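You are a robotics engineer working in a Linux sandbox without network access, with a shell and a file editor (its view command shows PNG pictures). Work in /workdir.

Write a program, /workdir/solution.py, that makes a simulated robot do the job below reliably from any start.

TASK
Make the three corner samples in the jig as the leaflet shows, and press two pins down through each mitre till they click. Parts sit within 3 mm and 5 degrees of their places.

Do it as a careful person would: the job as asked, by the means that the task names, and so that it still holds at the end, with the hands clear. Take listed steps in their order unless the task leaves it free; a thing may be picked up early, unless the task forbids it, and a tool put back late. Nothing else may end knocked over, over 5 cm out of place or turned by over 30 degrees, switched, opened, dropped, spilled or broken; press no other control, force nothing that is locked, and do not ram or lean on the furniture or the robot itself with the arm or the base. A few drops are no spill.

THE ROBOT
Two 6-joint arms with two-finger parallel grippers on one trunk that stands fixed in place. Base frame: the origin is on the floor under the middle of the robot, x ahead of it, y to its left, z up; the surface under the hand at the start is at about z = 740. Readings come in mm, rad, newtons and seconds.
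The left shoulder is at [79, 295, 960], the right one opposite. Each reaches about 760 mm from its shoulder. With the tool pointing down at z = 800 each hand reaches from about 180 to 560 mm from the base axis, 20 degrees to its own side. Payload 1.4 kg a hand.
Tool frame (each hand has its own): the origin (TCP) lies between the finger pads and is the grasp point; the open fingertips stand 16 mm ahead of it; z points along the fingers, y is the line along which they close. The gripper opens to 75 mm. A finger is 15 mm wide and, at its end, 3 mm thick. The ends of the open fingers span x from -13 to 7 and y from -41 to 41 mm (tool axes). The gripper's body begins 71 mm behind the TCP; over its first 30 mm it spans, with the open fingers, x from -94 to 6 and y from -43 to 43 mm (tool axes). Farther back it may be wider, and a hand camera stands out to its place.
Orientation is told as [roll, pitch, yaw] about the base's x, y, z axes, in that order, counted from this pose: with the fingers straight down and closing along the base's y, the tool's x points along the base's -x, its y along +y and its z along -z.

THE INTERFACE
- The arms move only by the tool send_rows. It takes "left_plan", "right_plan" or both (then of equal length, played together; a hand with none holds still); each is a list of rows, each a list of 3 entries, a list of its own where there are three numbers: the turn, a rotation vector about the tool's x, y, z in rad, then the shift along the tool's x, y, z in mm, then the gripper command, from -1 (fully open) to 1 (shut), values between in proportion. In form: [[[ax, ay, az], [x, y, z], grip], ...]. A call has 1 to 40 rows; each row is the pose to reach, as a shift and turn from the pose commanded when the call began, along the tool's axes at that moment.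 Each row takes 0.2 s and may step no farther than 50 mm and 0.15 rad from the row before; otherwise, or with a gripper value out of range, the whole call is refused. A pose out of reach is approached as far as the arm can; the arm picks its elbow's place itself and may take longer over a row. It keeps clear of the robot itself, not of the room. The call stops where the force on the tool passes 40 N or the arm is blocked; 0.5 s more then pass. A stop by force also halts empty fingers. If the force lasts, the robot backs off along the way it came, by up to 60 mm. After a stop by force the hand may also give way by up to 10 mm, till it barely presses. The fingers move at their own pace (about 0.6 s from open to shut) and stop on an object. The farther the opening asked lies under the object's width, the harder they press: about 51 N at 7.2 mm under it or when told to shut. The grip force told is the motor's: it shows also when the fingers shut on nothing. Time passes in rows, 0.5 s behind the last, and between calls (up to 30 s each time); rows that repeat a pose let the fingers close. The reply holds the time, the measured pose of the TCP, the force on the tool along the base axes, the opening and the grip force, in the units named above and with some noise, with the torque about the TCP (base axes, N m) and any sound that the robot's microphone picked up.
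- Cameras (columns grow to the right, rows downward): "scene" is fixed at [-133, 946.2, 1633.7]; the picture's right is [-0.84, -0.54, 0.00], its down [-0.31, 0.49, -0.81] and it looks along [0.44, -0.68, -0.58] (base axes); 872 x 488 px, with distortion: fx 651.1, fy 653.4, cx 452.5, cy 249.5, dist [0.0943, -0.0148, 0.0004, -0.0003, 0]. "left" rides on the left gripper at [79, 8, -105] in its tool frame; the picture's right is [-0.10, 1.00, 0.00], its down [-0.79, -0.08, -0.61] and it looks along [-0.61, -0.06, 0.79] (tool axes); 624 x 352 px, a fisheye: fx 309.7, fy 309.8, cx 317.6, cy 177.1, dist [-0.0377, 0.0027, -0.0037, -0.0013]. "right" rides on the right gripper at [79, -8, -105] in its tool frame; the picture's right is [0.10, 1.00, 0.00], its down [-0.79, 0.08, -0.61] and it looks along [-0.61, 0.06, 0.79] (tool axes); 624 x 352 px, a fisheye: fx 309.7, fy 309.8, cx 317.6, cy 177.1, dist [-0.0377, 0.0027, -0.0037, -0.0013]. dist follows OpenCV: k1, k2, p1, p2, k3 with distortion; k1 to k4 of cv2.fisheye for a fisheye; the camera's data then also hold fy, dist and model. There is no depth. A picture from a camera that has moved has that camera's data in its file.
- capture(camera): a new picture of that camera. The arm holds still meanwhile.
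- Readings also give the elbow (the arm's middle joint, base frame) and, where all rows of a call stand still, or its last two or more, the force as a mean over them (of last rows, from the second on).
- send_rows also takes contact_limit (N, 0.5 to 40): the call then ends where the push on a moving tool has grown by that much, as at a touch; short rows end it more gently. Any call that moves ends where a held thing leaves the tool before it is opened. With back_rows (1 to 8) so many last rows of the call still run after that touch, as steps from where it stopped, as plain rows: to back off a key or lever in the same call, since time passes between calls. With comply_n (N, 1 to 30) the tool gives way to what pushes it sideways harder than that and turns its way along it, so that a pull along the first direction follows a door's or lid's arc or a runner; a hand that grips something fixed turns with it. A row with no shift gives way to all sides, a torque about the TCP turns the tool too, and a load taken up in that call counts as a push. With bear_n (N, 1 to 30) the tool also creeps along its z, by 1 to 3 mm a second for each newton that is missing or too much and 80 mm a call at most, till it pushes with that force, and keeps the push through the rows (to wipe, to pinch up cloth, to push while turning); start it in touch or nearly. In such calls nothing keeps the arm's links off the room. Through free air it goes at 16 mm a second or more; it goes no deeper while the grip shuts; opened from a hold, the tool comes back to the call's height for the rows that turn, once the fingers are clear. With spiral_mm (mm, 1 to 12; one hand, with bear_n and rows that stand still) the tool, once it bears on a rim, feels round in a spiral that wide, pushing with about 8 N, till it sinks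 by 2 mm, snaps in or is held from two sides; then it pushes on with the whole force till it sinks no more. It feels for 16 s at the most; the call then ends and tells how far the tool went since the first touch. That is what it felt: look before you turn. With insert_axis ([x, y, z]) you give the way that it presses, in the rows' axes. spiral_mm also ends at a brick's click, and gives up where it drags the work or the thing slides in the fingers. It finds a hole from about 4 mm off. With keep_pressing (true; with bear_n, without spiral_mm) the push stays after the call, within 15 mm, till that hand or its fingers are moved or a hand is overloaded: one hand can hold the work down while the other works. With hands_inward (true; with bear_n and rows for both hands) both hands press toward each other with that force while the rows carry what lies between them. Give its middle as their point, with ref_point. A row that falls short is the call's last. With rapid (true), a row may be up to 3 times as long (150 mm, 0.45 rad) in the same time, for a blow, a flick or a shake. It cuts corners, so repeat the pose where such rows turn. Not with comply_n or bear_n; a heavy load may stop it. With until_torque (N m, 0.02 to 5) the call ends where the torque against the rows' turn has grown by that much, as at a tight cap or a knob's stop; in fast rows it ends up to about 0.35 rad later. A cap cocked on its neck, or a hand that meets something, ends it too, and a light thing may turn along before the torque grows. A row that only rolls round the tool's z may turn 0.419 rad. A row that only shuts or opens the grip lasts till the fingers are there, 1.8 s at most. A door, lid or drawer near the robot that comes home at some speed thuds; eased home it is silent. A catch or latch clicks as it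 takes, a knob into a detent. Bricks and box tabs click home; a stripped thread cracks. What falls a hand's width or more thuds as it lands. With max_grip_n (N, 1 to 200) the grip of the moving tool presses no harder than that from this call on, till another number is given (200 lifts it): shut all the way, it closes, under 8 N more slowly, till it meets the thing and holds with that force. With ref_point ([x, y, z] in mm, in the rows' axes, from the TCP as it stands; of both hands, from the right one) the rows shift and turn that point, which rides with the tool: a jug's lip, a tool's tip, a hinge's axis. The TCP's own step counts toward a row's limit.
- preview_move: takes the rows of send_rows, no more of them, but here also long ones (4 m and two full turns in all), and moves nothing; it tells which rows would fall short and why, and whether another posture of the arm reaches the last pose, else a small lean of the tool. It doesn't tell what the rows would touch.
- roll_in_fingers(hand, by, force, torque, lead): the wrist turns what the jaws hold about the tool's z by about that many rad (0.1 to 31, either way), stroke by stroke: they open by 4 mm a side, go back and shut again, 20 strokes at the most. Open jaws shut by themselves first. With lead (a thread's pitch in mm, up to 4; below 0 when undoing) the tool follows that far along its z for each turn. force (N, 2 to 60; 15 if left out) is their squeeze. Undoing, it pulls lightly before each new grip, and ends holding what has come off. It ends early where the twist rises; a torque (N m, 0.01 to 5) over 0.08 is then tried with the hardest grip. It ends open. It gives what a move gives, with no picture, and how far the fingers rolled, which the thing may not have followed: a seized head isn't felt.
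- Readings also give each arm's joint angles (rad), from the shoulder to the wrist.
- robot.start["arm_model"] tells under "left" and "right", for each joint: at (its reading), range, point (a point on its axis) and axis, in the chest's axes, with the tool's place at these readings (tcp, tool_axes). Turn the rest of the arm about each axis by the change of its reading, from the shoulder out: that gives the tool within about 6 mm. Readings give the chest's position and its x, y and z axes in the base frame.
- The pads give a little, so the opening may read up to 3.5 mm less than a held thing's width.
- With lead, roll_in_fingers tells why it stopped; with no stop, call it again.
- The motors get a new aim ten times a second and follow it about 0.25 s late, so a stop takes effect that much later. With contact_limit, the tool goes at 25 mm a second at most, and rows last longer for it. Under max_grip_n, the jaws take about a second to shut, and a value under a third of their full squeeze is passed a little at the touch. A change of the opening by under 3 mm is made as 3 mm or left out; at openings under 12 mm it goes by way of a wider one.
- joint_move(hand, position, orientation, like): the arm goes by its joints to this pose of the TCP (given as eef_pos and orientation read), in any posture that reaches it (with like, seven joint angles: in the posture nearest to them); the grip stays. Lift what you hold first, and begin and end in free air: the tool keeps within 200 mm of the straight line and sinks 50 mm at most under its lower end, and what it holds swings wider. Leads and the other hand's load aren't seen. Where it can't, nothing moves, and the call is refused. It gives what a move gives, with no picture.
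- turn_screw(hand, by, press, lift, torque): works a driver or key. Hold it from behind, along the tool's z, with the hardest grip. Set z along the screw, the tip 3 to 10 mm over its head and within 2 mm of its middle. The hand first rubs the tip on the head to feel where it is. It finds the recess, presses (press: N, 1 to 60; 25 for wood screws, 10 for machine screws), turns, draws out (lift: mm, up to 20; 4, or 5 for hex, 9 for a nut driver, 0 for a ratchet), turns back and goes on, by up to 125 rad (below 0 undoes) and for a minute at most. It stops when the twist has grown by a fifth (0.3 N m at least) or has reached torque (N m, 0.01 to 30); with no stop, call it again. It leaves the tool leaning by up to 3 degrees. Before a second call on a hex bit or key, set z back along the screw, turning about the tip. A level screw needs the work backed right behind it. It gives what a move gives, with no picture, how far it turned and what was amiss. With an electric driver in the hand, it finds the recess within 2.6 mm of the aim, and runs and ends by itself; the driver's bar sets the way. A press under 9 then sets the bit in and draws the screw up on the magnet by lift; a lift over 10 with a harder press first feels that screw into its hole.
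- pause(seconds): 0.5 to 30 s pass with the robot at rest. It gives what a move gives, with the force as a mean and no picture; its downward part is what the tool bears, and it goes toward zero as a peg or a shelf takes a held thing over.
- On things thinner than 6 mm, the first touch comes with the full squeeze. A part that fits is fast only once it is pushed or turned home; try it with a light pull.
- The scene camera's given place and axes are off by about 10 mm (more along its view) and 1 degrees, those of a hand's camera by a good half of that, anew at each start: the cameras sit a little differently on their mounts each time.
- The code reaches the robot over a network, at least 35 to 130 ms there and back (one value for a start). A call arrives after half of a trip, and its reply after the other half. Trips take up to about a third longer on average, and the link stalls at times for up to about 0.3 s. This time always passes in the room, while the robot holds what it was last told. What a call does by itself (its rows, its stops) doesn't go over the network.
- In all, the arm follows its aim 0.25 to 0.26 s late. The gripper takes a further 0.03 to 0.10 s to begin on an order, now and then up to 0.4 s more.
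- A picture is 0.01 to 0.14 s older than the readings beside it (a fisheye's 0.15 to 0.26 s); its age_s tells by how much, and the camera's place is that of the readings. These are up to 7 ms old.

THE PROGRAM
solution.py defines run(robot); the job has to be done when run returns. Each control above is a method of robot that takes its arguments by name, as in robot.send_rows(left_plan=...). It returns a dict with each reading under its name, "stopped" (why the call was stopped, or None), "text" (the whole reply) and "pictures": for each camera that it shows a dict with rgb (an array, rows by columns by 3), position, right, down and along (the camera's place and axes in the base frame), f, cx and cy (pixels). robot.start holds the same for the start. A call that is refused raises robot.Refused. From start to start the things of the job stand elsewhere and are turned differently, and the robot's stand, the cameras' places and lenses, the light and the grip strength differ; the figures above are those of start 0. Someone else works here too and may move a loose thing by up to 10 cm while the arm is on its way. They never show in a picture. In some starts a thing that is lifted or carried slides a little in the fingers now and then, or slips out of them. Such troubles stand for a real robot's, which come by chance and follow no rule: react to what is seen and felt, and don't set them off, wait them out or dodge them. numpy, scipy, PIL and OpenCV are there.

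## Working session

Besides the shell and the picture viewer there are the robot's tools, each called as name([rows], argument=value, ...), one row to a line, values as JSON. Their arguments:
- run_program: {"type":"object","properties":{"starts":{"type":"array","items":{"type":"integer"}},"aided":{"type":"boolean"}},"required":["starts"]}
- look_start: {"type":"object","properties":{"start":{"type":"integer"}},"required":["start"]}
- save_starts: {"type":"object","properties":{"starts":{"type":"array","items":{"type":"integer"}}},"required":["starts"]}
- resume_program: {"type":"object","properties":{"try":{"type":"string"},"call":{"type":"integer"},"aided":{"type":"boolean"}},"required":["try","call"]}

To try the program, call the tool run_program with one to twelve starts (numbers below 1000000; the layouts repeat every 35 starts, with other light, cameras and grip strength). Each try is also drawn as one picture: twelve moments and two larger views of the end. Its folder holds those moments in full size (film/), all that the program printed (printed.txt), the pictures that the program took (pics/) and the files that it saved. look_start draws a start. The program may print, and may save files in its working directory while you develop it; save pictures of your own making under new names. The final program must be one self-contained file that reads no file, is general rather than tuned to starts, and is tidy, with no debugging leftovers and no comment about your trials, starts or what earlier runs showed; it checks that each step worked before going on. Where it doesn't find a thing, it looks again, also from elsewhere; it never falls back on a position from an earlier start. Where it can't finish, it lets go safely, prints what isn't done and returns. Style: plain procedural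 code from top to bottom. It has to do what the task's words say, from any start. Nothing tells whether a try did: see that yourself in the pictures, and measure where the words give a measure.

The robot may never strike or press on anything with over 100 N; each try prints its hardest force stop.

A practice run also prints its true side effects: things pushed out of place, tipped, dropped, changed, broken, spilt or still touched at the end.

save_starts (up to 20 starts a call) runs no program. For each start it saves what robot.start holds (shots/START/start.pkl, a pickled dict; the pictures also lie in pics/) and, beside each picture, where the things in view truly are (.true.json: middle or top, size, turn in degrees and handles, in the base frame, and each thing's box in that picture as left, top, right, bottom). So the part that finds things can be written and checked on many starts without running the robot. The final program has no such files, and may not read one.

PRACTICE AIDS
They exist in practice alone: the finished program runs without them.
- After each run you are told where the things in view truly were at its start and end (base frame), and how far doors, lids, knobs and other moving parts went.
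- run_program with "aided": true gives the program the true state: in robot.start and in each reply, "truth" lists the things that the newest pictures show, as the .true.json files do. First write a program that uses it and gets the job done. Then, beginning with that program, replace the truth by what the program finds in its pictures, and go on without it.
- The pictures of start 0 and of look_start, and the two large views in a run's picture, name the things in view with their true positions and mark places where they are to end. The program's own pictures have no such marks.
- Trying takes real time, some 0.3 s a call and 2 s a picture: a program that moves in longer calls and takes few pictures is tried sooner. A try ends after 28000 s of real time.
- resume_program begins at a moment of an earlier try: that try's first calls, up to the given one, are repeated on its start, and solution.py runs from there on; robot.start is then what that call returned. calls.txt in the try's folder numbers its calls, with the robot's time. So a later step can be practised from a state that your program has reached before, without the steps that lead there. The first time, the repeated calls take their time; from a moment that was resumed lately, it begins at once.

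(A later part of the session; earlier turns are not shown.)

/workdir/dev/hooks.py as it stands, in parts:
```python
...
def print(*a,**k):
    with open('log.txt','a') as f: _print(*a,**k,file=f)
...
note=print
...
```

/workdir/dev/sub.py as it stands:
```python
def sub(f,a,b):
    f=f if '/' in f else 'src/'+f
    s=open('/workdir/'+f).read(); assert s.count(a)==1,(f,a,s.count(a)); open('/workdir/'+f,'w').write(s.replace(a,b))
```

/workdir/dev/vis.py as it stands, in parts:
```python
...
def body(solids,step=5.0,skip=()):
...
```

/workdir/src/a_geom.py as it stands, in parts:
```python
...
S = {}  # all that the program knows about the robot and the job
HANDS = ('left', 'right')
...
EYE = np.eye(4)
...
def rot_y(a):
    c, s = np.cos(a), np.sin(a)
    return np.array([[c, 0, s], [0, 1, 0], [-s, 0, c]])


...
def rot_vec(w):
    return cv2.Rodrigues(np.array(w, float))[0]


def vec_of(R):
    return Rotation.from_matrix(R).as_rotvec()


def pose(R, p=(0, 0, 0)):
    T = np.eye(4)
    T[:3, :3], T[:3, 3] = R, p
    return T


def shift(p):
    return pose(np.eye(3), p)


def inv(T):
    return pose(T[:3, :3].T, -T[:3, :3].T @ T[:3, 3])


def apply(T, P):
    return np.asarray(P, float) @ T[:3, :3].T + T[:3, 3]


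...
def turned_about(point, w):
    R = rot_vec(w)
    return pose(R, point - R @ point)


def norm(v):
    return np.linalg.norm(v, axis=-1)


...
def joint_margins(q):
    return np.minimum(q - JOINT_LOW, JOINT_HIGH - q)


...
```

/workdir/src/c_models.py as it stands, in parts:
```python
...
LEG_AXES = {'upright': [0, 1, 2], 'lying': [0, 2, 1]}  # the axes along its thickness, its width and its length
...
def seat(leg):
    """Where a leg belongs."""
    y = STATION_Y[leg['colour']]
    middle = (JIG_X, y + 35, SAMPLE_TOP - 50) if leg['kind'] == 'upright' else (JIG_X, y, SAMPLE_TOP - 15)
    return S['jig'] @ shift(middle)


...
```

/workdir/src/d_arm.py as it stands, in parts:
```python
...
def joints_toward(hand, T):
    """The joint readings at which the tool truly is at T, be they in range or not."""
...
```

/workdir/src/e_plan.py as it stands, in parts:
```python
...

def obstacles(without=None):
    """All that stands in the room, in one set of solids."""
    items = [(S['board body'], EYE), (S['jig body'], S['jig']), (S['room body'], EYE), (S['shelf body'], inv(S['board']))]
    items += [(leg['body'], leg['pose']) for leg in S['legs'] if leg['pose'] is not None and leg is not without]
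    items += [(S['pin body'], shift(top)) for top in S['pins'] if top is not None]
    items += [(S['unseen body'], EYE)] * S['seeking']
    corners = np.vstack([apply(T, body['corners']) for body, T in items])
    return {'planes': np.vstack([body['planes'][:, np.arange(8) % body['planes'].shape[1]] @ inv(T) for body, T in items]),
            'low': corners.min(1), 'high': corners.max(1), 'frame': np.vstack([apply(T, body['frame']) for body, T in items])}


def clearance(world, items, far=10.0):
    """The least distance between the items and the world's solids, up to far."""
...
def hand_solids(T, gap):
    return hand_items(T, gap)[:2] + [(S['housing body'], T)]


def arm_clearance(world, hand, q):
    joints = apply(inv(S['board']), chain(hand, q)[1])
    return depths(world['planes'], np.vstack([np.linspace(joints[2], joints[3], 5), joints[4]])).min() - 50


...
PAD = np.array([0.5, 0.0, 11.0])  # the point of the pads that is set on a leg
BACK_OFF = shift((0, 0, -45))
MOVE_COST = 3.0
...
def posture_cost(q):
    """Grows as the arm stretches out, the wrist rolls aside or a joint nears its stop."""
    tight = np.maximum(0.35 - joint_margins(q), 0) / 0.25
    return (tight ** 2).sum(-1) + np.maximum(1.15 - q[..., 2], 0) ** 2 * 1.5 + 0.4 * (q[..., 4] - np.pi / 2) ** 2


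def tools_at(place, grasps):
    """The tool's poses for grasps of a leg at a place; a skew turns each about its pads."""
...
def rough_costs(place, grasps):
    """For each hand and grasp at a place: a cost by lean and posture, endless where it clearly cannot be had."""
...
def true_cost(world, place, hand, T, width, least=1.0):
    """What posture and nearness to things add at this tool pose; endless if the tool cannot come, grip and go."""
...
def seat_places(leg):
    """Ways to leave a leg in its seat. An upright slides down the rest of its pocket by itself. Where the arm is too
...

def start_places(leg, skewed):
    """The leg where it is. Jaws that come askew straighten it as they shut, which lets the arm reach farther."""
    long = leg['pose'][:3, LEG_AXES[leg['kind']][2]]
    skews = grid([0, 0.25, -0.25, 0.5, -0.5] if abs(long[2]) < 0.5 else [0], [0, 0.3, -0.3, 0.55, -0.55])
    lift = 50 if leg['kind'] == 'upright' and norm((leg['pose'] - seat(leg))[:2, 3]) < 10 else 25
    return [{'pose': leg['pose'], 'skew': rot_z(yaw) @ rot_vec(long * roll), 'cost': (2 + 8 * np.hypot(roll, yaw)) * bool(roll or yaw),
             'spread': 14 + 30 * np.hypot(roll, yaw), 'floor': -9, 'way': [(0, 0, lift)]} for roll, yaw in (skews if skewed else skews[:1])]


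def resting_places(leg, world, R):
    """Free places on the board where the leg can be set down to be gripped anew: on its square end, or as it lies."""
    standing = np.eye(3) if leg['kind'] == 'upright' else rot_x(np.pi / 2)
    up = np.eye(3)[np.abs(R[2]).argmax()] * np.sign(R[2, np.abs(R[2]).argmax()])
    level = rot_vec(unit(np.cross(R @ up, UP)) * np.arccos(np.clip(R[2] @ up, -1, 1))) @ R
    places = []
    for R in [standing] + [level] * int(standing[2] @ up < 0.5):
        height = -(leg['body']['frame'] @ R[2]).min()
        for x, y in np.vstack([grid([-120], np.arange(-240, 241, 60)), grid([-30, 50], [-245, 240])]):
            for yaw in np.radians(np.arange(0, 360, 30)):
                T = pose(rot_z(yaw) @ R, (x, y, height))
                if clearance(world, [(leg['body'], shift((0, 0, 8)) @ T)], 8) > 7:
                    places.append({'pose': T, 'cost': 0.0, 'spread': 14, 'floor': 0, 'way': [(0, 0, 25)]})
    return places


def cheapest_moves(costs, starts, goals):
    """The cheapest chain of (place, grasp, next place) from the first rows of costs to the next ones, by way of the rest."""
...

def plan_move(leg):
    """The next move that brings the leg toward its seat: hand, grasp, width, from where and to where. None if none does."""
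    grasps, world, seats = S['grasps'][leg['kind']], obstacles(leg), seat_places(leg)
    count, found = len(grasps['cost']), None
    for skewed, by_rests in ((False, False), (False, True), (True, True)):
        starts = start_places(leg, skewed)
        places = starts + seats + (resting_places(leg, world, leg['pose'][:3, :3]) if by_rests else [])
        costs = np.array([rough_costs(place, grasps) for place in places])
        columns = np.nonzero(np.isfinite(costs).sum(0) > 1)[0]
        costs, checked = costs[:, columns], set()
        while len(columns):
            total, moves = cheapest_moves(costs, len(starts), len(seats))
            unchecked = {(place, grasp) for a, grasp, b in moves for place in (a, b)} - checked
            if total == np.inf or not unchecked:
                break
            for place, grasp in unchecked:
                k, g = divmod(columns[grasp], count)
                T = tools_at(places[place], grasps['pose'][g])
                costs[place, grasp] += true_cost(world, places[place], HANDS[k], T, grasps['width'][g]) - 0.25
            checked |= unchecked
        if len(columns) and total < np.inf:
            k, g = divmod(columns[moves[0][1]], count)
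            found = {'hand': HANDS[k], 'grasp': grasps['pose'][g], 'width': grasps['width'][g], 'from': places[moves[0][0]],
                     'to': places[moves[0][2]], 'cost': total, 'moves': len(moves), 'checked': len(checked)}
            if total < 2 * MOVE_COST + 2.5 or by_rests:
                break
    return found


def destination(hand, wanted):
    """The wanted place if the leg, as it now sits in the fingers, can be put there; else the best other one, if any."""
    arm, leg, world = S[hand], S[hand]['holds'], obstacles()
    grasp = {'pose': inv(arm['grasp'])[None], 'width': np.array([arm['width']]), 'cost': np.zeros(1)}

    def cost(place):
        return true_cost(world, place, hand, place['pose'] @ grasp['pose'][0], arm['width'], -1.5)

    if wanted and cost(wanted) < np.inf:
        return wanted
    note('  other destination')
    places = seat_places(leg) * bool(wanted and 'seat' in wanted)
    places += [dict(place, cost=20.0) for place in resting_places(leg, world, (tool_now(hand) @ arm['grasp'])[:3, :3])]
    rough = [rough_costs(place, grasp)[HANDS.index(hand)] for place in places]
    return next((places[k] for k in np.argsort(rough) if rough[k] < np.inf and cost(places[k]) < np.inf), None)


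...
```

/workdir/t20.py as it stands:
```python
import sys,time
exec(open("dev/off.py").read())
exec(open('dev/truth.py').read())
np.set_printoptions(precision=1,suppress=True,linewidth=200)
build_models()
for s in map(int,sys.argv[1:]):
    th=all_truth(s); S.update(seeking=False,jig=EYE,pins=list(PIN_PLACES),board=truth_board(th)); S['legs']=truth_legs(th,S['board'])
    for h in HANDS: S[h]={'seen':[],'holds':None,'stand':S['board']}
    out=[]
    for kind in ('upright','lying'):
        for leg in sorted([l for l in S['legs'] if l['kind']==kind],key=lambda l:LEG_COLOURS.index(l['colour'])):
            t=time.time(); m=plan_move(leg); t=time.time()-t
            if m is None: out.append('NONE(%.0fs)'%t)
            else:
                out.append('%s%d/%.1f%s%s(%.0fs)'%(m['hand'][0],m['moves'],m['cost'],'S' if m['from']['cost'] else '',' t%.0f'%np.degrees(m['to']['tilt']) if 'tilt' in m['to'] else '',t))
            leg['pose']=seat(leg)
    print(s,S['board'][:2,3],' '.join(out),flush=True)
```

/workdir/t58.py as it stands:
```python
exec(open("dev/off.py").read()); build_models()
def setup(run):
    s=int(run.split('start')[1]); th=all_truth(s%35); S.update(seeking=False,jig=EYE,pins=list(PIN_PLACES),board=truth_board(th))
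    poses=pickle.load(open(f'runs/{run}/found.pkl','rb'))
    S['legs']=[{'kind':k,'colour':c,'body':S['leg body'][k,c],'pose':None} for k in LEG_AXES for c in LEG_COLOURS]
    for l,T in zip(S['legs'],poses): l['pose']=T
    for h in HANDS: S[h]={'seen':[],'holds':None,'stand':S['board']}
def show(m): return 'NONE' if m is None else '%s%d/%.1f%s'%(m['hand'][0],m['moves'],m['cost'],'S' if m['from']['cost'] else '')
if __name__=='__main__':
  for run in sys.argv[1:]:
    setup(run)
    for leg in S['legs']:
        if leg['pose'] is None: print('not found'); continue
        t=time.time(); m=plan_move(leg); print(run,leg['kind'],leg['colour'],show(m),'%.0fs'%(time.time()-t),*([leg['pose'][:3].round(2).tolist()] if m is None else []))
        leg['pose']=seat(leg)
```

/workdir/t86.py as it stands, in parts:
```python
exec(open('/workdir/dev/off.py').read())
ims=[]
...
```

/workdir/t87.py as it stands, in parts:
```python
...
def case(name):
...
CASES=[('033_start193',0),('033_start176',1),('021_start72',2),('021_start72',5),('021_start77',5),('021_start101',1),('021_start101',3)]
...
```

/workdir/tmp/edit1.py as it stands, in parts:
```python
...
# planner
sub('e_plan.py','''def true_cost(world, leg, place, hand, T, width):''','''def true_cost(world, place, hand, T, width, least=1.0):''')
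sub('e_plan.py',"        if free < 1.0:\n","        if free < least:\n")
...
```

```bash
cd /workdir && cp -r src src_bak34 && cat > tmp/ed.py <<'E'
import sys; sys.path.insert(0,'/workdir/dev')
from sub import sub
sub('e_plan.py','''def obstacles(without=None):
    """All that stands in the room, in one set of solids."""
''','''def solids_of(items):
    corners = np.vstack([apply(T, body['corners']) for body, T in items])
    return {'planes': np.vstack([body['planes'][:, np.arange(8) % body['planes'].shape[1]] @ inv(T) for body, T in items]),
            'low': corners.min(1), 'high': corners.max(1), 'frame': np.vstack([apply(T, body['frame']) for body, T in items])}


def obstacles(without=None):
    """All that stands in the room, in one set of solids."""
''')
sub('e_plan.py','''    items += [(S['unseen body'], EYE)] * S['seeking']
    corners = np.vstack([apply(T, body['corners']) for body, T in items])
    return {'planes': np.vstack([body['planes'][:, np.arange(8) % body['planes'].shape[1]] @ inv(T) for body, T in items]),
            'low': corners.min(1), 'high': corners.max(1), 'frame': np.vstack([apply(T, body['frame']) for body, T in items])}
''','''    return solids_of(items + [(S['unseen body'], EYE)] * S['seeking'])
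''')
s=open('/workdir/src/e_plan.py').read()
a=s.index('def start_places('); b=s.index('def resting_places(')
s=s[:a]+'''def start_place(leg):
    lift = 50 if leg['kind'] == 'upright' and norm((leg['pose'] - seat(leg))[:2, 3]) < 10 else 25
    return {'pose': leg['pose'], 'cost': 0.0, 'spread': 14, 'floor': -9, 'way': [(0, 0, lift)]}


def odd_start(leg, world, itself, hand, seed, width, change):
    """A start with the seed grasp changed by: two shifts and a turn between the pads, two skews and a spread.

    Its room tells by how many mm the hand can come, grip and go, counting nearness to a joint's stop as a lack of it.
    """
    grasp = seed @ shift((change[0], 0, change[1])) @ turned_about(PAD, (0, change[2], 0))
    skew = (leg['pose'] @ grasp)[:3, :3] @ (change[3], 0, change[4])
    place = dict(start_place(leg), skew=rot_vec(skew), spread=change[5], hand=hand, grasp=grasp, width=width)
    T, (t, w, a) = tools_at(place, grasp), apply(grasp, PAD)[LEG_AXES[leg['kind']]]
    inside = min(a + 44, 30 + w - a, 12 - w, w + 2) if width < 20 else min(a + 44, 14 - a, 4 - abs(t))
    way = np.array([joints_toward(hand, tool) for tool in (T, T @ BACK_OFF, shift(place['way'][0]) @ T)])
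    room = min(3, 40 * joint_margins(way).min() - 1.6, arm_clearance(world, hand, way[0]) + 10, 3 + 2 * inside, 3 + 40 * (0.6 - norm(skew)))
    for back in (0, 12, 26, 45):
        solids = hand_solids(T @ shift((0, 0, -back)), width + place['spread'])
        room = min(room, clearance(world, solids, 3), clearance(itself, solids, 5) - 2)
    room = min(room, clearance(world, hand_solids(shift(place['way'][0]) @ T, width), 3))
    return dict(place, room=room, cost=2 + 10 * skew @ skew + 2 * (3 - room) + posture_cost(way[0]))


def odd_starts(leg, world):
    """Starts for a leg that no ordinary grasp reaches. Jaws that come askew straighten it as they shut."""
    grasps, itself, random = S['grasps'][leg['kind']], solids_of([(leg['body'], leg['pose'])]), np.random.default_rng(0)
    seeds = []
    for skew in np.vstack([(0, 0), random.uniform(-0.5, 0.5, (60, 2))]):
        turns = Rotation.from_rotvec((leg['pose'] @ grasps['pose'])[:, :3, :3] @ (skew[0], 0, skew[1])).as_matrix()
        costs = rough_costs(dict(start_place(leg), skew=turns, floor=-14), grasps)
        for column in np.nonzero(np.isfinite(costs))[0]:
            seeds.append((costs[column] + 8 * skew @ skew + random.exponential(4), *divmod(column, len(turns)), skew))
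    brood = []
    for _, k, g, skew in sorted(seeds, key=lambda seed: seed[0])[:400]:
        seed, change = (HANDS[k], grasps['pose'][g], grasps['width'][g]), np.r_[0, 0, 0, skew, 10 + 25 * norm(skew)]
        brood.append((odd_start(leg, world, itself, *seed, change), seed, change))
    starts = []
    for start, seed, change in sorted(brood, key=lambda member: member[0]['cost'])[:6]:
        for spread in np.geomspace(1, 0.2, 120):
            changed = change + spread * random.normal(size=6) * [3, 3, 0.08, 0.08, 0.08, 4] * (random.random(6) < 0.5)
            other = odd_start(leg, world, itself, *seed, changed)
            if other['cost'] < start['cost']:
                start, change = other, changed
        starts.append(start)
    note('  odd', len(seeds), [(s['hand'][0], s['width'], round(s['room'], 1), round(norm(vec_of(s['skew'])), 2), round(s['spread'])) for s in starts])
    return [start for start in starts if start['room'] > -0.5]


'''+s[b:]
a=s.index('def plan_move('); b=s.index('def destination(')
s=s[:a]+'''def plan_from(leg, world, starts, rests):
    """The first of the cheapest moves from one of the starts to the seat, by way of the rests. None if none get there."""
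    seats, odd = seat_places(leg), [start for start in starts if 'grasp' in start]
    grasps = S['grasps'][leg['kind']]
    grasps = {'pose': np.array([start['grasp'] for start in odd] + list(grasps['pose'])),
              'width': np.r_[[start['width'] for start in odd], grasps['width']], 'cost': np.r_[[0] * len(odd), grasps['cost']]}
    places, count = starts + seats + rests, len(grasps['cost'])
    costs = np.array([rough_costs(place, grasps) for place in places])
    for k, start in enumerate(odd):
        costs[k] = np.where(np.arange(2 * count) == HANDS.index(start['hand']) * count + k, start['cost'], np.inf)
    columns = np.nonzero(np.isfinite(costs).sum(0) > 1)[0]
    costs, checked = costs[:, columns], set()
    while len(columns):
        total, moves = cheapest_moves(costs, len(starts), len(seats))
        unchecked = {(place, column) for a, column, b in moves for place in (a, b) if place >= len(odd)} - checked
        if total == np.inf:
            break
        if not unchecked:
            k, g = divmod(columns[moves[0][1]], count)
            return {'hand': HANDS[k], 'grasp': grasps['pose'][g], 'width': grasps['width'][g], 'from': places[moves[0][0]],
                    'to': places[moves[0][2]], 'cost': total, 'moves': len(moves)}
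        for place, column in unchecked:
            k, g = divmod(columns[column], count)
            T = tools_at(places[place], grasps['pose'][g])
            costs[place, column] += true_cost(world, places[place], HANDS[k], T, grasps['width'][g]) - 0.25
        checked |= unchecked
    return None


def plan_move(leg):
    """The next move that brings the leg toward its seat: hand, grasp, width, from where and to where. None if none does."""
    world = obstacles(leg)
    move = plan_from(leg, world, [start_place(leg)], [])
    if move and move['cost'] < 2 * MOVE_COST + 2.5:
        return move
    rests = resting_places(leg, world, leg['pose'][:3, :3])
    move = plan_from(leg, world, [start_place(leg)], rests)
    if move is None:
        starts = odd_starts(leg, world)
        move = plan_from(leg, world, starts, rests) if starts else None
    return move


'''+s[b:]
open('/workdir/src/e_plan.py','w').write(s)
E
python tmp/ed.py; cat > t88.py <<'E'
exec(open("t87.py").read().split("if __name__")[0]); note=print
for name in CASES:
    leg=case(name); t=time.time(); m=plan_move(leg); print(name,show(m),'%.0fs'%(time.time()-t),m and tools_at(m['from'],m['grasp'])[:3,1:].T.round(2).tolist(),flush=True)
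E
python t88.py | sed 's/np.float64//g'
```

```text
  odd 2014 [('l', (29.8), 3, (0.2), 20), ('l', (29.8), 3, (0.26), 25), ('l', (17.8), (2.8), (0.47), 23), ('l', (29.8), (2.4), (0.17), 15), ('l', (29.8), (1.3), (0.11), 22), ('l', (29.8), 3, (0.13), 17)]
('033_start193', 0) l2/11.5S 6s [[0.38, 0.93, 0.06], [0.59, -0.19, -0.78], [134.66, 93.24, 72.16]]
  odd 850 [('l', (29.8), 3, (0.43), 18), ('l', (29.8), 3, (0.45), 26), ('l', (29.8), 3, (0.45), 31), ('l', (29.8), 3, (0.45), 24), ('l', (29.8), 3, (0.44), 28), ('l', (29.8), 3, (0.46), 28)]
('033_start176', 1) NONE 5s None
  odd 651 [('r', (29.8), (1.5), (0.17), 14), ('r', (29.8), (1.8), (0.17), 14), ('r', (29.8), (1.2), (0.19), 16), ('r', (29.8), (1.6), (0.19), 14), ('r', (29.8), (1.6), (0.19), 12), ('l', (29.8), (1.5), (0.52), 23)]
('021_start72', 2) r2/16.0S 7s [[-0.9, 0.38, -0.19], [0.39, 0.54, -0.74], [190.93, 103.06, 13.16]]
  odd 1126 [('r', (29.8), (3.0), (0.19), 15), ('r', (29.8), 3, (0.21), 15), ('r', (29.8), (2.9), (0.21), 19), ('r', (29.8), (2.6), (0.23), 16), ('r', (29.8), 3, (0.21), 17), ('r', (29.8), (2.7), (0.27), 20)]
('021_start72', 5) r3/16.7S 4s [[-0.98, 0.01, -0.2], [0.2, -0.03, -0.98], [194.15, -348.83, 14.74]]
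  odd 2509 [('r', (17.8), 3, (0.26), 20), ('r', (17.8), 3, (0.26), 25), ('r', (17.8), (2.7), (0.3), 26), ('r', (17.8), 3, (0.3), 33), ('r', (17.8), 3, (0.31), 29), ('r', (17.8), 3, (0.31), 29)]
('021_start77', 5) r2/11.7S 8s [[-0.98, -0.0, -0.18], [0.11, 0.78, -0.62], [145.82, -76.12, 33.72]]
  odd 28 [('l', (29.8), (1.0), (0.29), 12), ('l', (29.8), (0.3), (0.35), 13), ('l', (29.8), (-0.7), (0.34), 15), ('l', (29.8), (0.2), (0.31), 12), ('l', (29.8), (-0.4), (0.36), 11), ('l', (29.8), (-2.0), (0.46), 19)]
('021_start101', 1) l3/22.7S 4s [[0.59, 0.78, 0.22], [0.64, -0.28, -0.72], [188.8, 325.0, 13.1]]
  odd 3270 [('r', (29.8), (-1.7), (0.22), 16), ('r', (29.8), (-1.4), (0.31), 17), ('r', (29.8), (-1.9), (0.2), 18), ('r', (29.8), (0.2), (0.37), 11), ('r', (29.8), (-0.9), (0.05), 18), ('r', (29.8), (-1.6), (0.22), 18)]
('021_start101', 3) r3/28.1S 6s [[0.93, -0.23, 0.29], [0.22, -0.29, -0.93], [43.88, -368.7, 23.3]]
```

```bash
cd /workdir && cat > tmp/ed.py <<'E'
import sys; sys.path.insert(0,'/workdir/dev')
from sub import sub
sub('e_plan.py','''    up = np.eye(3)[np.abs(R[2]).argmax()] * np.sign(R[2, np.abs(R[2]).argmax()])
''','''    up = max([way * np.eye(3)[k] for k in LEG_AXES[leg['kind']][:2] for way in (1, -1)], key=lambda side: R[2] @ side)
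''')
sub('e_plan.py','''    for R in [standing] + [level] * int(standing[2] @ up < 0.5):
''','''    for R in [standing] + [level] * int(R[2] @ up > 0.5):
''')
E
python tmp/ed.py; python t88.py | sed 's/np.float64//g' | grep -v odd; (python t20.py $(seq 0 17) > tmp/a.txt & python t20.py $(seq 18 34) > tmp/b.txt; wait); cat tmp/a.txt tmp/b.txt
```

```text
('033_start193', 0) l2/11.5S 6s [[0.38, 0.93, 0.06], [0.59, -0.19, -0.78], [134.66, 93.24, 72.16]]
('033_start176', 1) l3/16.8S 6s [[0.42, 0.91, -0.07], [0.72, -0.37, -0.58], [195.78, 162.07, 47.32]]
('021_start72', 2) r2/16.0S 7s [[-0.9, 0.38, -0.19], [0.39, 0.54, -0.74], [190.93, 103.06, 13.16]]
('021_start72', 5) r3/16.7S 4s [[-0.98, 0.01, -0.2], [0.2, -0.03, -0.98], [194.15, -348.83, 14.74]]
('021_start77', 5) r2/11.7S 8s [[-0.98, -0.0, -0.18], [0.11, 0.78, -0.62], [145.82, -76.12, 33.72]]
('021_start101', 1) l3/22.7S 4s [[0.59, 0.78, 0.22], [0.64, -0.28, -0.72], [188.8, 325.0, 13.1]]
('021_start101', 3) r3/28.1S 5s [[0.93, -0.23, 0.29], [0.22, -0.29, -0.93], [43.88, -368.7, 23.3]]
0 [480.  68.] l1/5.3(0s) l1/3.8(0s) l1/3.6(0s) r1/5.3 t6(0s) r2/8.2(1s) r2/7.7(1s)
1 [480. -82.] r1/4.3(0s) l2/8.0(0s) l1/3.6(0s) r1/4.5 t6(0s) r1/5.8 t6(0s) r1/8.1 t6(0s)
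2 [430. -82.] l2/6.3(0s) r1/3.7(0s) r2/16.0S(7s) r1/6.6 t0(0s) r1/4.6 t0(0s) r3/17.5S(4s)
3 [ 530. -132.] l2/8.5(0s) l2/9.7(0s) l2/8.3(0s) r1/6.0 t11(0s) r1/5.7 t8(0s) r1/7.0 t8(0s)
4 [530.  68.] l2/8.4(0s) l2/8.2(0s) l2/9.4(0s) r1/8.6S t6(5s) l1/6.0 t6(0s) r2/11.1(0s)
5 [430.  68.] l1/4.0(0s) l1/3.8(0s) l1/3.0(0s) r1/5.2 t0(0s) l1/4.8 t0(0s) l1/4.0 t0(0s)
6 [530.  18.] l2/8.6(0s) l2/9.7(0s) l1/5.1(0s) r1/6.2 t11(0s) l1/9.1 t17(0s) l1/6.4 t8(0s)
7 [480.  18.] l2/9.8(0s) l2/8.3(0s) l1/3.3(0s) r1/4.8 t6(0s) r1/5.8 t6(0s) r2/11.1S(7s)
8 [480.  68.] l1/5.2(0s) l1/4.7(0s) l1/4.0(0s) r3/14.9(0s) r2/8.9(1s) l1/6.7 t6(0s)
9 [480. -82.] r1/5.0(0s) l2/7.5(0s) l1/3.6(0s) r1/7.2S t6(5s) r2/8.6(1s) l1/6.5 t6(0s)
10 [480.  68.] l1/5.1(0s) l1/5.1(0s) l1/3.7(0s) l2/12.1S(8s) l1/6.1 t8(0s) r2/8.2(1s)
11 [530. -32.] l2/8.2(0s) l1/5.6(0s) l2/8.1(0s) r1/5.9 t8(0s) r1/6.4 t6(0s) r2/12.1(0s)
12 [580. -32.] r1/5.5(0s) l2/10.2(0s) l1/5.5(0s) r1/8.6 t20(1s) r1/10.2 t24(1s) r2/16.8S(6s)
13 [ 530. -182.] l2/8.3(0s) l2/8.7(0s) l1/8.0(0s) r1/7.4 t11(0s) r1/5.7 t8(0s) r3/17.7(0s)
14 [580.  68.] l2/8.9(0s) l2/10.6(0s) l1/5.6(0s) r1/9.5 t20(1s) r2/12.5(1s) l1/8.1 t17(0s)
15 [380. -32.] l1/4.3(0s) l1/3.7(0s) l1/3.3(0s) r3/13.7(0s) r1/6.0 t0(0s) r1/5.5 t6(0s)
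16 [530.  68.] l1/5.8(0s) l2/8.3(0s) l1/5.1(0s) l1/9.1 t14(0s) r2/9.9(1s) r2/12.7S(5s)
17 [430. -32.] l1/5.5(0s) l1/3.9(0s) l1/3.4(0s) r1/4.2 t0(0s) r1/5.7 t0(0s) r2/7.5(1s)
18 [530.  18.] l2/11.5S(6s) l1/5.3(0s) l2/8.1(0s) r1/6.5 t8(0s) r1/9.5 t17(0s) r2/11.1(0s)
19 [380. -82.] r1/3.6(0s) l1/5.1(0s) l1/3.6(0s) r2/14.0(1s) r1/5.1 t0(0s) l1/4.6 t0(0s)
20 [530. -32.] l2/8.3(0s) l1/5.6(0s) l2/9.1(0s) r1/8.0S t8(5s) r1/6.4 t6(0s) r2/8.8(0s)
21 [ 480. -132.] l2/7.1(0s) r1/5.1(0s) l2/10.6(0s) r1/4.6 t6(0s) r1/4.7 t6(0s) r3/19.7S(5s)
22 [480. -82.] l2/7.2(0s) l1/4.7(0s) l1/3.5(0s) r1/4.5 t6(0s) r3/14.7(1s) r1/6.1 t6(0s)
23 [ 380. -132.] r1/3.6(0s) l1/3.8(0s) l1/5.0(0s) r1/3.9 t0(0s) r1/4.0 t0(0s) r1/4.5 t0(0s)
24 [430. -32.] l1/5.5(0s) l1/5.2(0s) l1/4.8(0s) r1/4.2 t0(0s) r1/5.0 t6(0s) r1/5.7 t6(0s)
25 [380.  18.] r1/3.8(0s) l1/3.6(0s) l2/11.3(0s) r1/5.2 t6(0s) r2/7.6(1s) r1/7.0 t6(0s)
26 [430.  18.] l2/6.5(0s) l1/4.0(0s) l1/3.1(0s) r3/14.7(0s) r1/5.1 t6(0s) r1/6.1 t6(0s)
27 [430. -32.] l2/6.1(0s) l2/7.1(0s) l1/4.4(0s) r3/16.9(0s) r1/5.6 t0(0s) r1/5.5 t6(0s)
28 [380.  18.] l1/4.1(0s) l1/4.8(0s) l1/3.6(0s) r1/4.7 t0(0s) r2/7.9(1s) l1/6.0 t0(0s)
29 [530.  68.] r1/5.6(0s) l1/5.2(0s) l2/9.0(0s) r1/8.4 t17(0s) r2/10.2(0s) r2/8.8(0s)
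30 [ 430. -132.] r1/7.3(0s) l1/4.3(0s) l1/3.6(0s) r1/4.2 t0(0s) r1/4.3 t0(0s) r1/6.0 t6(0s)
31 [530. -82.] l2/12.1(0s) NONE(4s) l1/5.3(0s) NONE(6s) r1/6.0 t8(0s) r2/10.5(0s)
32 [380.  18.] l2/6.5(0s) l2/6.7(0s) l1/3.3(0s) r1/4.2 t0(0s) r1/4.7 t0(0s) r1/7.0 t6(0s)
33 [480. -32.] r1/5.3(0s) l1/5.1(0s) l1/4.9(0s) r1/6.1 t0(0s) r1/5.3 t6(0s) r2/7.9(1s)
34 [530. -32.] l2/9.1(0s) l2/11.3S(5s) l2/9.0(0s) r1/6.2 t8(0s) r1/7.7 t11(0s) r3/15.7(0s)
```

```bash
cd /workdir && cat > t89.py <<'E'
import sys,re,glob
for run in sys.argv[1:]:
  for d in sorted(glob.glob('/workdir/runs/'+run+'*')):
    out=None
    for l in open(d+'/log.txt'):
        w=l.split(); tr=re.sub(r'\s+',' ',l.split('| true')[1].strip()).replace('[ ','[').replace(' y0','') if '| true' in l else '?'
        if not w: continue
        if w[0]=='down': out='%s t%s l%s'%(d[-3:],w[2],w[4])+' down '+tr
        elif out and w[0] in('free','tip','open','nudge'): out+=' %s %s'%(w[0],tr)
        elif out and w[0]=='sits':
            if 't0 l' not in out[:10] and ('t6' not in out[:7] or 'open [0 0 0]' not in out): print(out)
            out=None
E
python t89.py 027 033 | sort -k2,2V | cut -c1-170
```

```text
143 t6 l6.4 down [-1 2 5] t7 free [0 0 0] t0 tip [0 0 0] t0 tip [0 0 2] t12 open [-1 0 0] t0
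178 t6 l6.4 down [1 1 11] y-1 t7 free [1 0 0] t1 tip [1 0 0] t0 tip [1 0 0] t0 open [1 0 0] t0
179 t6 l6.4 down [-1 1 8] t6 free [-2 1 6] t11 tip [-1 1 6] t6 tip [0 0 2] t12 open [0 0 2] t12
183 t6 l6.4 down [-1 1 7] t6 free [0 -1 0] t2 tip [0 -1 0] t0 tip [0 -1 0] t0 open [0 -1 0] t0
184 t6 l6.4 down [-1 1 6] t6 free [0 0 0] t0 tip [0 0 0] t0 tip [0 0 2] t12 open [0 0 2] t12
184 t6 l6.4 down [0 2 6] t6 free [1 0 0] t0 tip [1 0 0] t0 tip [1 0 0] t0 open [1 0 0] t0
191 t6 l6.4 down [0 2 5] t6 free [1 0 0] t0 tip [1 0 0] t0 tip [1 0 0] t0 open [1 0 0] t0
143 t8 l6.5 down [-2 2 7] y1 t8 free [-1 0 0] t0 tip [0 0 0] t0 tip [0 0 1] t10 open [0 0 0] t2
178 t8 l6.5 down [-1 2 6] t9 free [-1 2 6] t12 tip [-1 2 6] t11 tip [0 0 1] t11 open [0 0 0] t0
179 t8 l6.5 down [-1 -1 7] t8 free [-1 -1 6] t10 tip [-1 -1 6] t10 tip [0 -1 0] t0 open [0 -1 0] t0
179 t8 l6.5 down [-1 0 8] y-2 t9 free [-2 0 7] t16 tip [0 0 0] t0 tip [0 0 0] t0 open [0 0 0] t0
181 t8 l6.5 down [-1 0 6] t9 free [-1 0 6] t13 tip [-1 0 6] t10 tip [1 0 2] t12 open [0 0 0] t0
188 t8 l6.5 down [-2 0 8] y1 t8 free [0 0 0] t0 tip [0 0 0] t0 tip [0 0 0] t0 open [0 0 0] t0
191 t8 l6.5 down [-1 1 8] t9 free [2 1 9] y-1 t13 tip [3 1 9] t13 tip [7 1 11] y-1 t2 open [6 1 11] y-1 t2
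191 t8 l6.5 down [-1 2 6] t7 free [-1 2 8] y-1 t9 tip [-1 2 8] y-1 t9 tip [0 0 2] t12 open [0 0 0] t0
186 t11 l6.5 down [-2 0 6] t11 free [-2 0 6] t14 tip [-1 0 6] t8 tip [-1 0 0] t0 open [-1 0 0] t0
188 t11 l6.5 down [0 0 10] t11 free [-1 0 6] t14 tip [0 0 6] t12 tip [1 0 0] t0 open [1 0 0] t0
188 t11 l6.5 down [0 1 8] t11 free [1 0 8] y-2 t18 tip [2 0 7] y-4 t24 tip [4 1 10] y-7 t11 open [4 1 9] y-6 t16
193 t11 l6.5 down [-3 1 9] y1 t11 free [0 0 0] t5 tip [0 0 0] t5 tip [0 0 0] t1 open [0 0 0] t0
188 t14 l6.5 down [-2 1 6] t16 free [-2 1 6] t15 tip [0 0 0] t0 tip [0 0 0] t0 open [0 0 0] t0
193 t14 l6.5 down [-2 0 6] t14 free [-2 0 6] y1 t21 tip [-1 0 6] y1 t21 tip [2 1 11] y11 t11 open [1 1 10] y10 t8
152 t17 l6.5 down [-1 1 7] y-1 t17 free [0 -1 7] y-1 t17 tip [0 0 5] t28 tip [0 -1 4] t39 open [-1 -1 5] t45
152 t17 l6.5 down [-1 2 6] t17 free [-1 2 6] t17 tip [-1 2 6] t16 tip [1 -1 0] t4 open [1 -1 0] y-1 t1
152 t17 l6.5 down [-1 3 6] t17 free [-1 -1 5] t33 tip [-1 -1 5] t29 tip [4 0 9] y-6 t13 open [3 0 8] y-5 t20
152 t17 l6.5 down [-1 3 6] t18 free [-1 2 6] t21 tip [-1 2 6] t21 tip [5 2 10] y-8 t7 open [5 2 10] y-7 t10
152 t17 l6.5 down [-2 -1 6] t17 free [-2 -1 6] t21 tip [-2 -1 6] t21 tip [3 0 10] y-7 t8 open [3 0 10] y-8 t8
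152 t17 l6.5 down [-2 -1 6] t18 free [-1 -1 6] t31 tip [-1 0 5] y-1 t30 tip [4 0 10] y-8 t6 open [3 0 9] y-7 t12
152 t17 l6.5 down [-2 0 8] y-1 t17 free [1 0 6] y-2 t32 tip [1 -1 5] y-1 t33 tip [2 0 7] y-3 t26 open [2 0 7] y-3 t27
152 t17 l6.5 down [-3 0 6] t18 free [-1 0 5] y-1 t32 tip [-1 0 6] y-1 t31 tip [3 1 10] y-9 t5 open [3 1 10] y-7 t11
152 t17 l6.5 down [-3 0 7] y-1 t18 free [-1 -1 5] t35 tip [-1 -1 5] y-1 t33 tip [3 0 10] y-7 t8 open [3 0 9] y-7 t12
152 t17 l6.5 down [-3 1 8] y1 t18 free [-2 0 5] t29 tip [-2 0 5] t26 tip [2 0 9] y-5 t16 open [2 0 8] y-4 t19
152 t17 l6.5 down [0 -1 7] y-1 t17 free [0 -1 5] y-1 t30 tip [0 0 5] y-1 t28 tip [5 0 10] y-7 t6 open [0 -1 4] t39
154 t17 l6.5 down [-1 0 6] t16 free [0 -1 7] y-1 t17 tip [0 -1 5] t32 tip [0 -1 4] t38 open [0 -1 4] t38
154 t17 l6.5 down [-1 0 6] t17 free [1 -1 6] y-1 t30 tip [1 0 5] y-1 t32 tip [3 0 8] y-5 t20 open [2 0 7] y-3 t26
154 t17 l6.5 down [-2 -1 6] t17 free [-2 -1 6] y-1 t18 tip [-3 -1 6] t18 tip [1 0 8] y-5 t18 open [1 0 8] y-5 t20
154 t17 l6.5 down [-2 -1 7] t18 free [-1 -1 5] y-1 t31 tip [-3 0 6] t22 tip [3 0 10] y-8 t7 open [3 0 10] y-8 t9
154 t17 l6.5 down [-2 0 6] t18 free [-2 -1 5] y-1 t30 tip [-2 0 5] t28 tip [3 0 10] y-9 t6 open [3 0 10] y-8 t7
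154 t17 l6.5 down [-3 -1 6] t18 free [-1 -1 6] y-1 t31 tip [-2 0 5] y-1 t31 tip [3 0 10] y-8 t8 open [2 0 9] y-6 t13
154 t17 l6.5 down [-3 -1 7] y1 t18 free [-2 -1 5] t32 tip [-2 -1 4] t34 tip [5 -1 11] y-6 t4 open [5 -1 11] y-4 t0
154 t17 l6.5 down [-3 0 6] t18 free [-2 1 5] y2 t29 tip [-2 0 5] y1 t30 tip [4 0 11] y4 t1 open [4 0 10] y3 t5
154 t17 l6.5 down [-3 0 6] t19 free [-3 0 6] t22 tip [-3 0 6] t20 tip [4 0 11] y-8 t3 open [3 0 10] y-8 t9
154 t17 l6.5 down [-3 1 6] t16 free [-1 -1 6] y-1 t32 tip [-1 -1 6] y-1 t32 tip [2 -1 9] y-4 t16 open [1 -1 8] y-3 t23
154 t17 l6.5 down [-3 2 6] t18 free [-2 -1 5] t27 tip [-2 -1 5] t33 tip [-1 -1 7] y-2 t21 open [-1 -1 6] y-2 t27
154 t17 l6.5 down [-4 9 9] y2 t18 free [-2 5 6] t9 tip [-2 4 6] t11 tip [0 1 4] y-1 t14 open [0 1 4] y-1 t14
188 t17 l6.5 down [0 0 11] t18 free [-1 0 6] t19 tip [1 0 7] y-2 t17 tip [5 0 10] y-8 t9 open [4 0 9] y-6 t14
152 t20 l6.5 down [-2 0 7] t21 free [-1 0 5] y-1 t33 tip [-1 0 5] y-1 t34 tip [3 1 10] y-8 t8 open [2 1 9] y-6 t14
152 t20 l6.5 down [-3 0 10] t21 free [-1 0 6] y-2 t31 tip [-1 0 6] y-2 t32 tip [0 0 7] y-4 t25 open [0 0 7] y-3 t25
152 t20 l6.5 down [-3 0 6] t21 free [-2 0 5] t29 tip [-2 0 6] t27 tip [3 1 10] y-9 t4 open [3 1 10] y-8 t9
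152 t20 l6.5 down [-3 0 7] t20 free [-1 0 5] y-1 t35 tip [-1 0 5] y-1 t33 tip [2 1 10] y-8 t10 open [2 1 9] y-6 t15
152 t20 l6.5 down [-3 1 6] t21 free [-1 0 5] y-1 t33 tip [-1 0 5] y-1 t33 tip [0 0 7] y-3 t26 open [-1 0 6] y-2 t31
152 t20 l6.5 down [-3 2 7] y1 t21 free [-1 0 5] y1 t33 tip [-2 0 4] t36 tip [8 0 11] t0 open [6 0 11] t5
152 t20 l6.5 down [-3 3 6] t20 free [-3 3 6] t21 tip [-3 3 6] t21 tip [-2 2 6] y-1 t20 open [-3 2 5] t25
154 t20 l6.5 down [-1 -1 6] t19 free [1 -1 5] y-1 t34 tip [1 0 5] y-2 t33 tip [0 -1 4] t39 open [0 -1 4] t39
154 t20 l6.5 down [-1 0 6] t20 free [0 0 6] y-1 t24 tip [3 0 8] y-5 t20 tip [3 0 9] y-6 t15 open [2 0 8] y-4 t22
154 t20 l6.5 down [-1 0 6] t20 free [0 1 7] y-1 t19 tip [1 0 6] y-2 t30 tip [4 1 9] y-7 t12 open [4 1 9] y-6 t15
154 t20 l6.5 down [-1 0 6] t20 free [1 0 5] y-1 t34 tip [1 0 6] y-3 t28 tip [4 1 10] y-9 t8 open [4 1 10] y-7 t11
154 t20 l6.5 down [-1 0 6] t21 free [1 -1 5] t33 tip [1 -1 5] y-1 t32 tip [1 0 8] y-3 t20 open [1 0 6] y-2 t28
154 t20 l6.5 down [-1 1 6] t19 free [-1 1 6] t22 tip [-1 1 6] t22 tip [5 0 10] y-8 t7 open [4 0 9] y-7 t12
154 t20 l6.5 down [-1 1 6] t19 free [-1 1 6] t22 tip [0 0 5] t30 tip [6 0 10] y-8 t5 open [4 0 10] y-7 t10
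154 t20 l6.5 down [-1 1 6] t19 free [0 -1 5] t31 tip [0 -1 5] t32 tip [5 0 10] y-7 t6 open [5 0 10] y-8 t9
154 t20 l6.5 down [-1 1 6] t20 free [-1 1 6] t22 tip [-1 1 6] t22 tip [6 0 11] y-8 t3 open [5 0 10] y-8 t8
154 t20 l6.5 down [-1 3 6] t19 free [-1 2 6] t22 tip [-1 2 6] t21 tip [6 1 10] y-8 t5 open [5 1 10] y-8 t9
154 t20 l6.5 down [-2 0 6] t21 free [1 1 7] y-4 t25 tip [0 1 6] y-2 t30 tip [4 2 10] y-8 t10 open [2 2 9] y-5 t17
154 t20 l6.5 down [-3 0 6] t20 free [-1 0 6] y-2 t30 tip [-1 0 5] y-1 t32 tip [3 1 10] y-9 t7 open [2 1 10] y-7 t11
154 t20 l6.5 down [-3 0 6] t21 free [-3 0 6] t22 tip [-3 0 6] t22 tip [3 1 10] y-8 t7 open [-2 0 4] t37
154 t20 l6.5 down [-3 1 6] t20 free [-1 0 5] y-1 t33 tip [-1 0 5] y-1 t34 tip [1 0 8] y-5 t18 open [0 0 7] y-4 t23
154 t20 l6.5 down [-3 1 6] t21 free [-3 1 6] t21 tip [-3 1 6] t21 tip [2 2 10] y-7 t11 open [2 2 9] y-6 t15
154 t20 l6.5 down [-3 2 6] t21 free [-2 0 5] t26 tip [-2 0 5] t30 tip [-2 0 4] t39 open [-2 0 4] t39
154 t20 l6.5 down [-3 2 6] t21 free [-3 2 6] t22 tip [-3 2 6] t22 tip [3 3 10] y-8 t9 open [2 3 9] y-6 t15
154 t20 l6.5 down [-4 1 9] t21 free [-2 0 5] y1 t34 tip [-2 0 5] t31 tip [2 0 9] y-6 t13 open [1 0 8] y-5 t19
154 t20 l6.5 down [0 2 6] t19 free [1 -1 5] y-1 t34 tip [1 -1 5] y-1 t35 tip [0 -1 4] t38 open [0 -1 4] t38
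152 t24 l6.5 down [-1 -1 6] t24 free [0 -1 5] t32 tip [0 -1 4] t35 tip [4 0 9] y-6 t14 open [3 0 8] y-5 t19
152 t24 l6.5 down [-2 -1 6] t24 free [-1 -1 5] t35 tip [-1 -1 4] t36 tip [3 0 10] y-8 t8 open [3 0 10] y-7 t11
152 t24 l6.5 down [-2 0 6] t24 free [-1 -1 5] y-1 t33 tip [-1 -1 5] y-1 t32 tip [3 0 10] y-8 t7 open [3 0 10] y-7 t11
152 t24 l6.5 down [-2 0 6] y1 t24 free [-1 0 5] y-1 t35 tip [-1 0 5] y-1 t32 tip [3 0 10] y-8 t6 open [3 0 10] y-7 t10
152 t24 l6.5 down [-2 0 6] y1 t24 free [-2 0 5] t34 tip [-1 0 5] t34 tip [3 0 10] y-7 t9 open [2 0 9] y-6 t15
152 t24 l6.5 down [-2 0 7] t24 free [1 -1 5] y-1 t35 tip [0 -1 4] t36 tip [5 0 10] y-8 t6 open [4 0 10] y-7 t11
152 t24 l6.5 down [-2 0 8] t25 free [0 0 5] t35 tip [0 0 5] t34 tip [4 0 10] y-7 t10 open [4 0 9] y-6 t15
152 t24 l6.5 down [-2 3 5] t25 free [-1 0 5] y-1 t35 tip [-1 0 5] y-1 t32 tip [3 1 10] y-8 t8 open [2 1 9] y-7 t12
152 t24 l6.5 down [-2 3 7] t24 free [0 -1 4] t36 tip [0 -1 5] y-1 t33 tip [2 0 6] y-3 t28 open [2 0 7] y-3 t25
152 t24 l6.5 down [-3 -1 7] t24 free [-1 -1 5] t35 tip [-1 -1 4] t35 tip [4 -1 10] y-8 t6 open [3 -1 10] y-7 t10
152 t24 l6.5 down [-3 3 7] y1 t24 free [-2 0 5] t31 tip [-2 0 5] t28 tip [2 0 8] y-5 t18 open [1 0 7] y-4 t23
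152 t24 l6.5 down [-3 4 7] y1 t24 free [-3 2 6] t21 tip [-3 2 6] t21 tip [2 2 9] y-5 t18 open [1 2 8] y-4 t23
152 t24 l6.5 down [0 -1 5] t25 free [1 -1 5] t34 tip [0 -1 5] t34 tip [4 0 10] y-7 t11 open [4 0 9] y-5 t17
154 t24 l6.5 down [-1 0 6] t25 free [0 0 5] t32 tip [0 0 5] t29 tip [4 0 9] y-4 t16 open [3 0 8] y-5 t19
154 t24 l6.5 down [0 0 6] t25 free [2 0 6] y-3 t29 tip [2 0 6] y-3 t28 tip [4 0 9] y-6 t14 open [3 0 8] y-5 t20
```

```bash
cd /workdir && cat > tmp/t.py <<'E'
exec(open("t58.py").read().split("if __name__")[0]); setup('021_start72')
leg=S['legs'][4]; jig=solids_of([(S['jig body'],EYE)])
def lift_at(t,x):
    for l in np.arange(16,-0.1,-0.1):
        if clearance(jig,[(leg['body'],shift((0,1.5,0))@seat(leg)@pose(rot_y(-t),(x,0,l)))],1)<0: return l
    return 0
for t in (5.5,8,11,14,17,20,25,30,35): print(t,np.array([lift_at(np.radians(t),x) for x in range(0,-10,-1)]))
E
python tmp/t.py; sed -n 1,200p t75.py | head -70
```

```text
5.5 [ 8.2  3.1  7.1  8.2  9.3 10.5 11.6 12.7 13.8 14.9]
8 [ 8.1  5.3  7.1  8.2  9.3 10.3 11.3 12.4 13.4 14.4]
11 [ 8.   6.9  7.1  8.2  9.3 10.2 11.2 12.1 13.  13.9]
14 [ 7.8  6.7  6.   8.2  9.3 10.2 11.  11.9 12.7 13.5]
17 [ 7.6  6.5  5.3  8.1  9.2 10.2 11.  11.7 12.4 13.2]
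20 [ 7.3  6.2  5.1  7.6  9.1 10.1 10.9 11.6 12.3 12.9]
25 [ 6.5  5.6  5.   6.6  8.7  9.8 10.9 11.5 12.  12.6]
30 [ 5.7  4.9  4.6  6.1  7.8  9.4 10.5 11.5 11.9 12.4]
35 [ 4.8  4.1  4.4  5.8  7.3  8.7 10.  11.1 11.9 12.3]
import os; os.environ['OMP_NUM_THREADS']='1'
import sys; sys.path.insert(0,'dev'); from sim2d import *; import time
# plain release from rest on the near edge, various x; fingers open by op then stay
XS=np.arange(-9,0.1,1.0); TH=[14,17,20,24]; MU=[0.3,0.5,0.8,1.0]; OP=[3.7,9,16]
G=np.stack(np.meshgrid(OP,TH,MU,XS,indexing='ij'),-1).reshape(-1,4); op,th,mu,x=G.T; th=np.radians(th)
z=touch(x,th); r=np.exp(1j*th); h0=x+1j*z+r*5j
def hand(t): return h0+1j*r*max(t-0.6,0)*100, th, 17.92+np.minimum(t*120,op)
t=time.time(); a,b,c=sim(x,z,th.copy(),mu,hand,1.1,muf=1.0)
sh=(len(OP),len(TH),len(MU),len(XS)); a,b,c,z=[v.reshape(sh) for v in (a,b,c,z)]
for i,o in enumerate(OP):
    for j,t_ in enumerate(TH):
        print(o,t_,' | '.join(' '.join('  o' if b[i,j,k,l]<97.3 and b[i,j,k,l]>90 and abs(c[i,j,k,l])<0.07 else '  X' if b[i,j,k,l]<90 else '%3d'%np.degrees(c[i,j,k,l]) for l in range(len(XS))) for k in range(len(MU))))
print((z[0,:,0]-96.5).round(1), time.time()-t)
```

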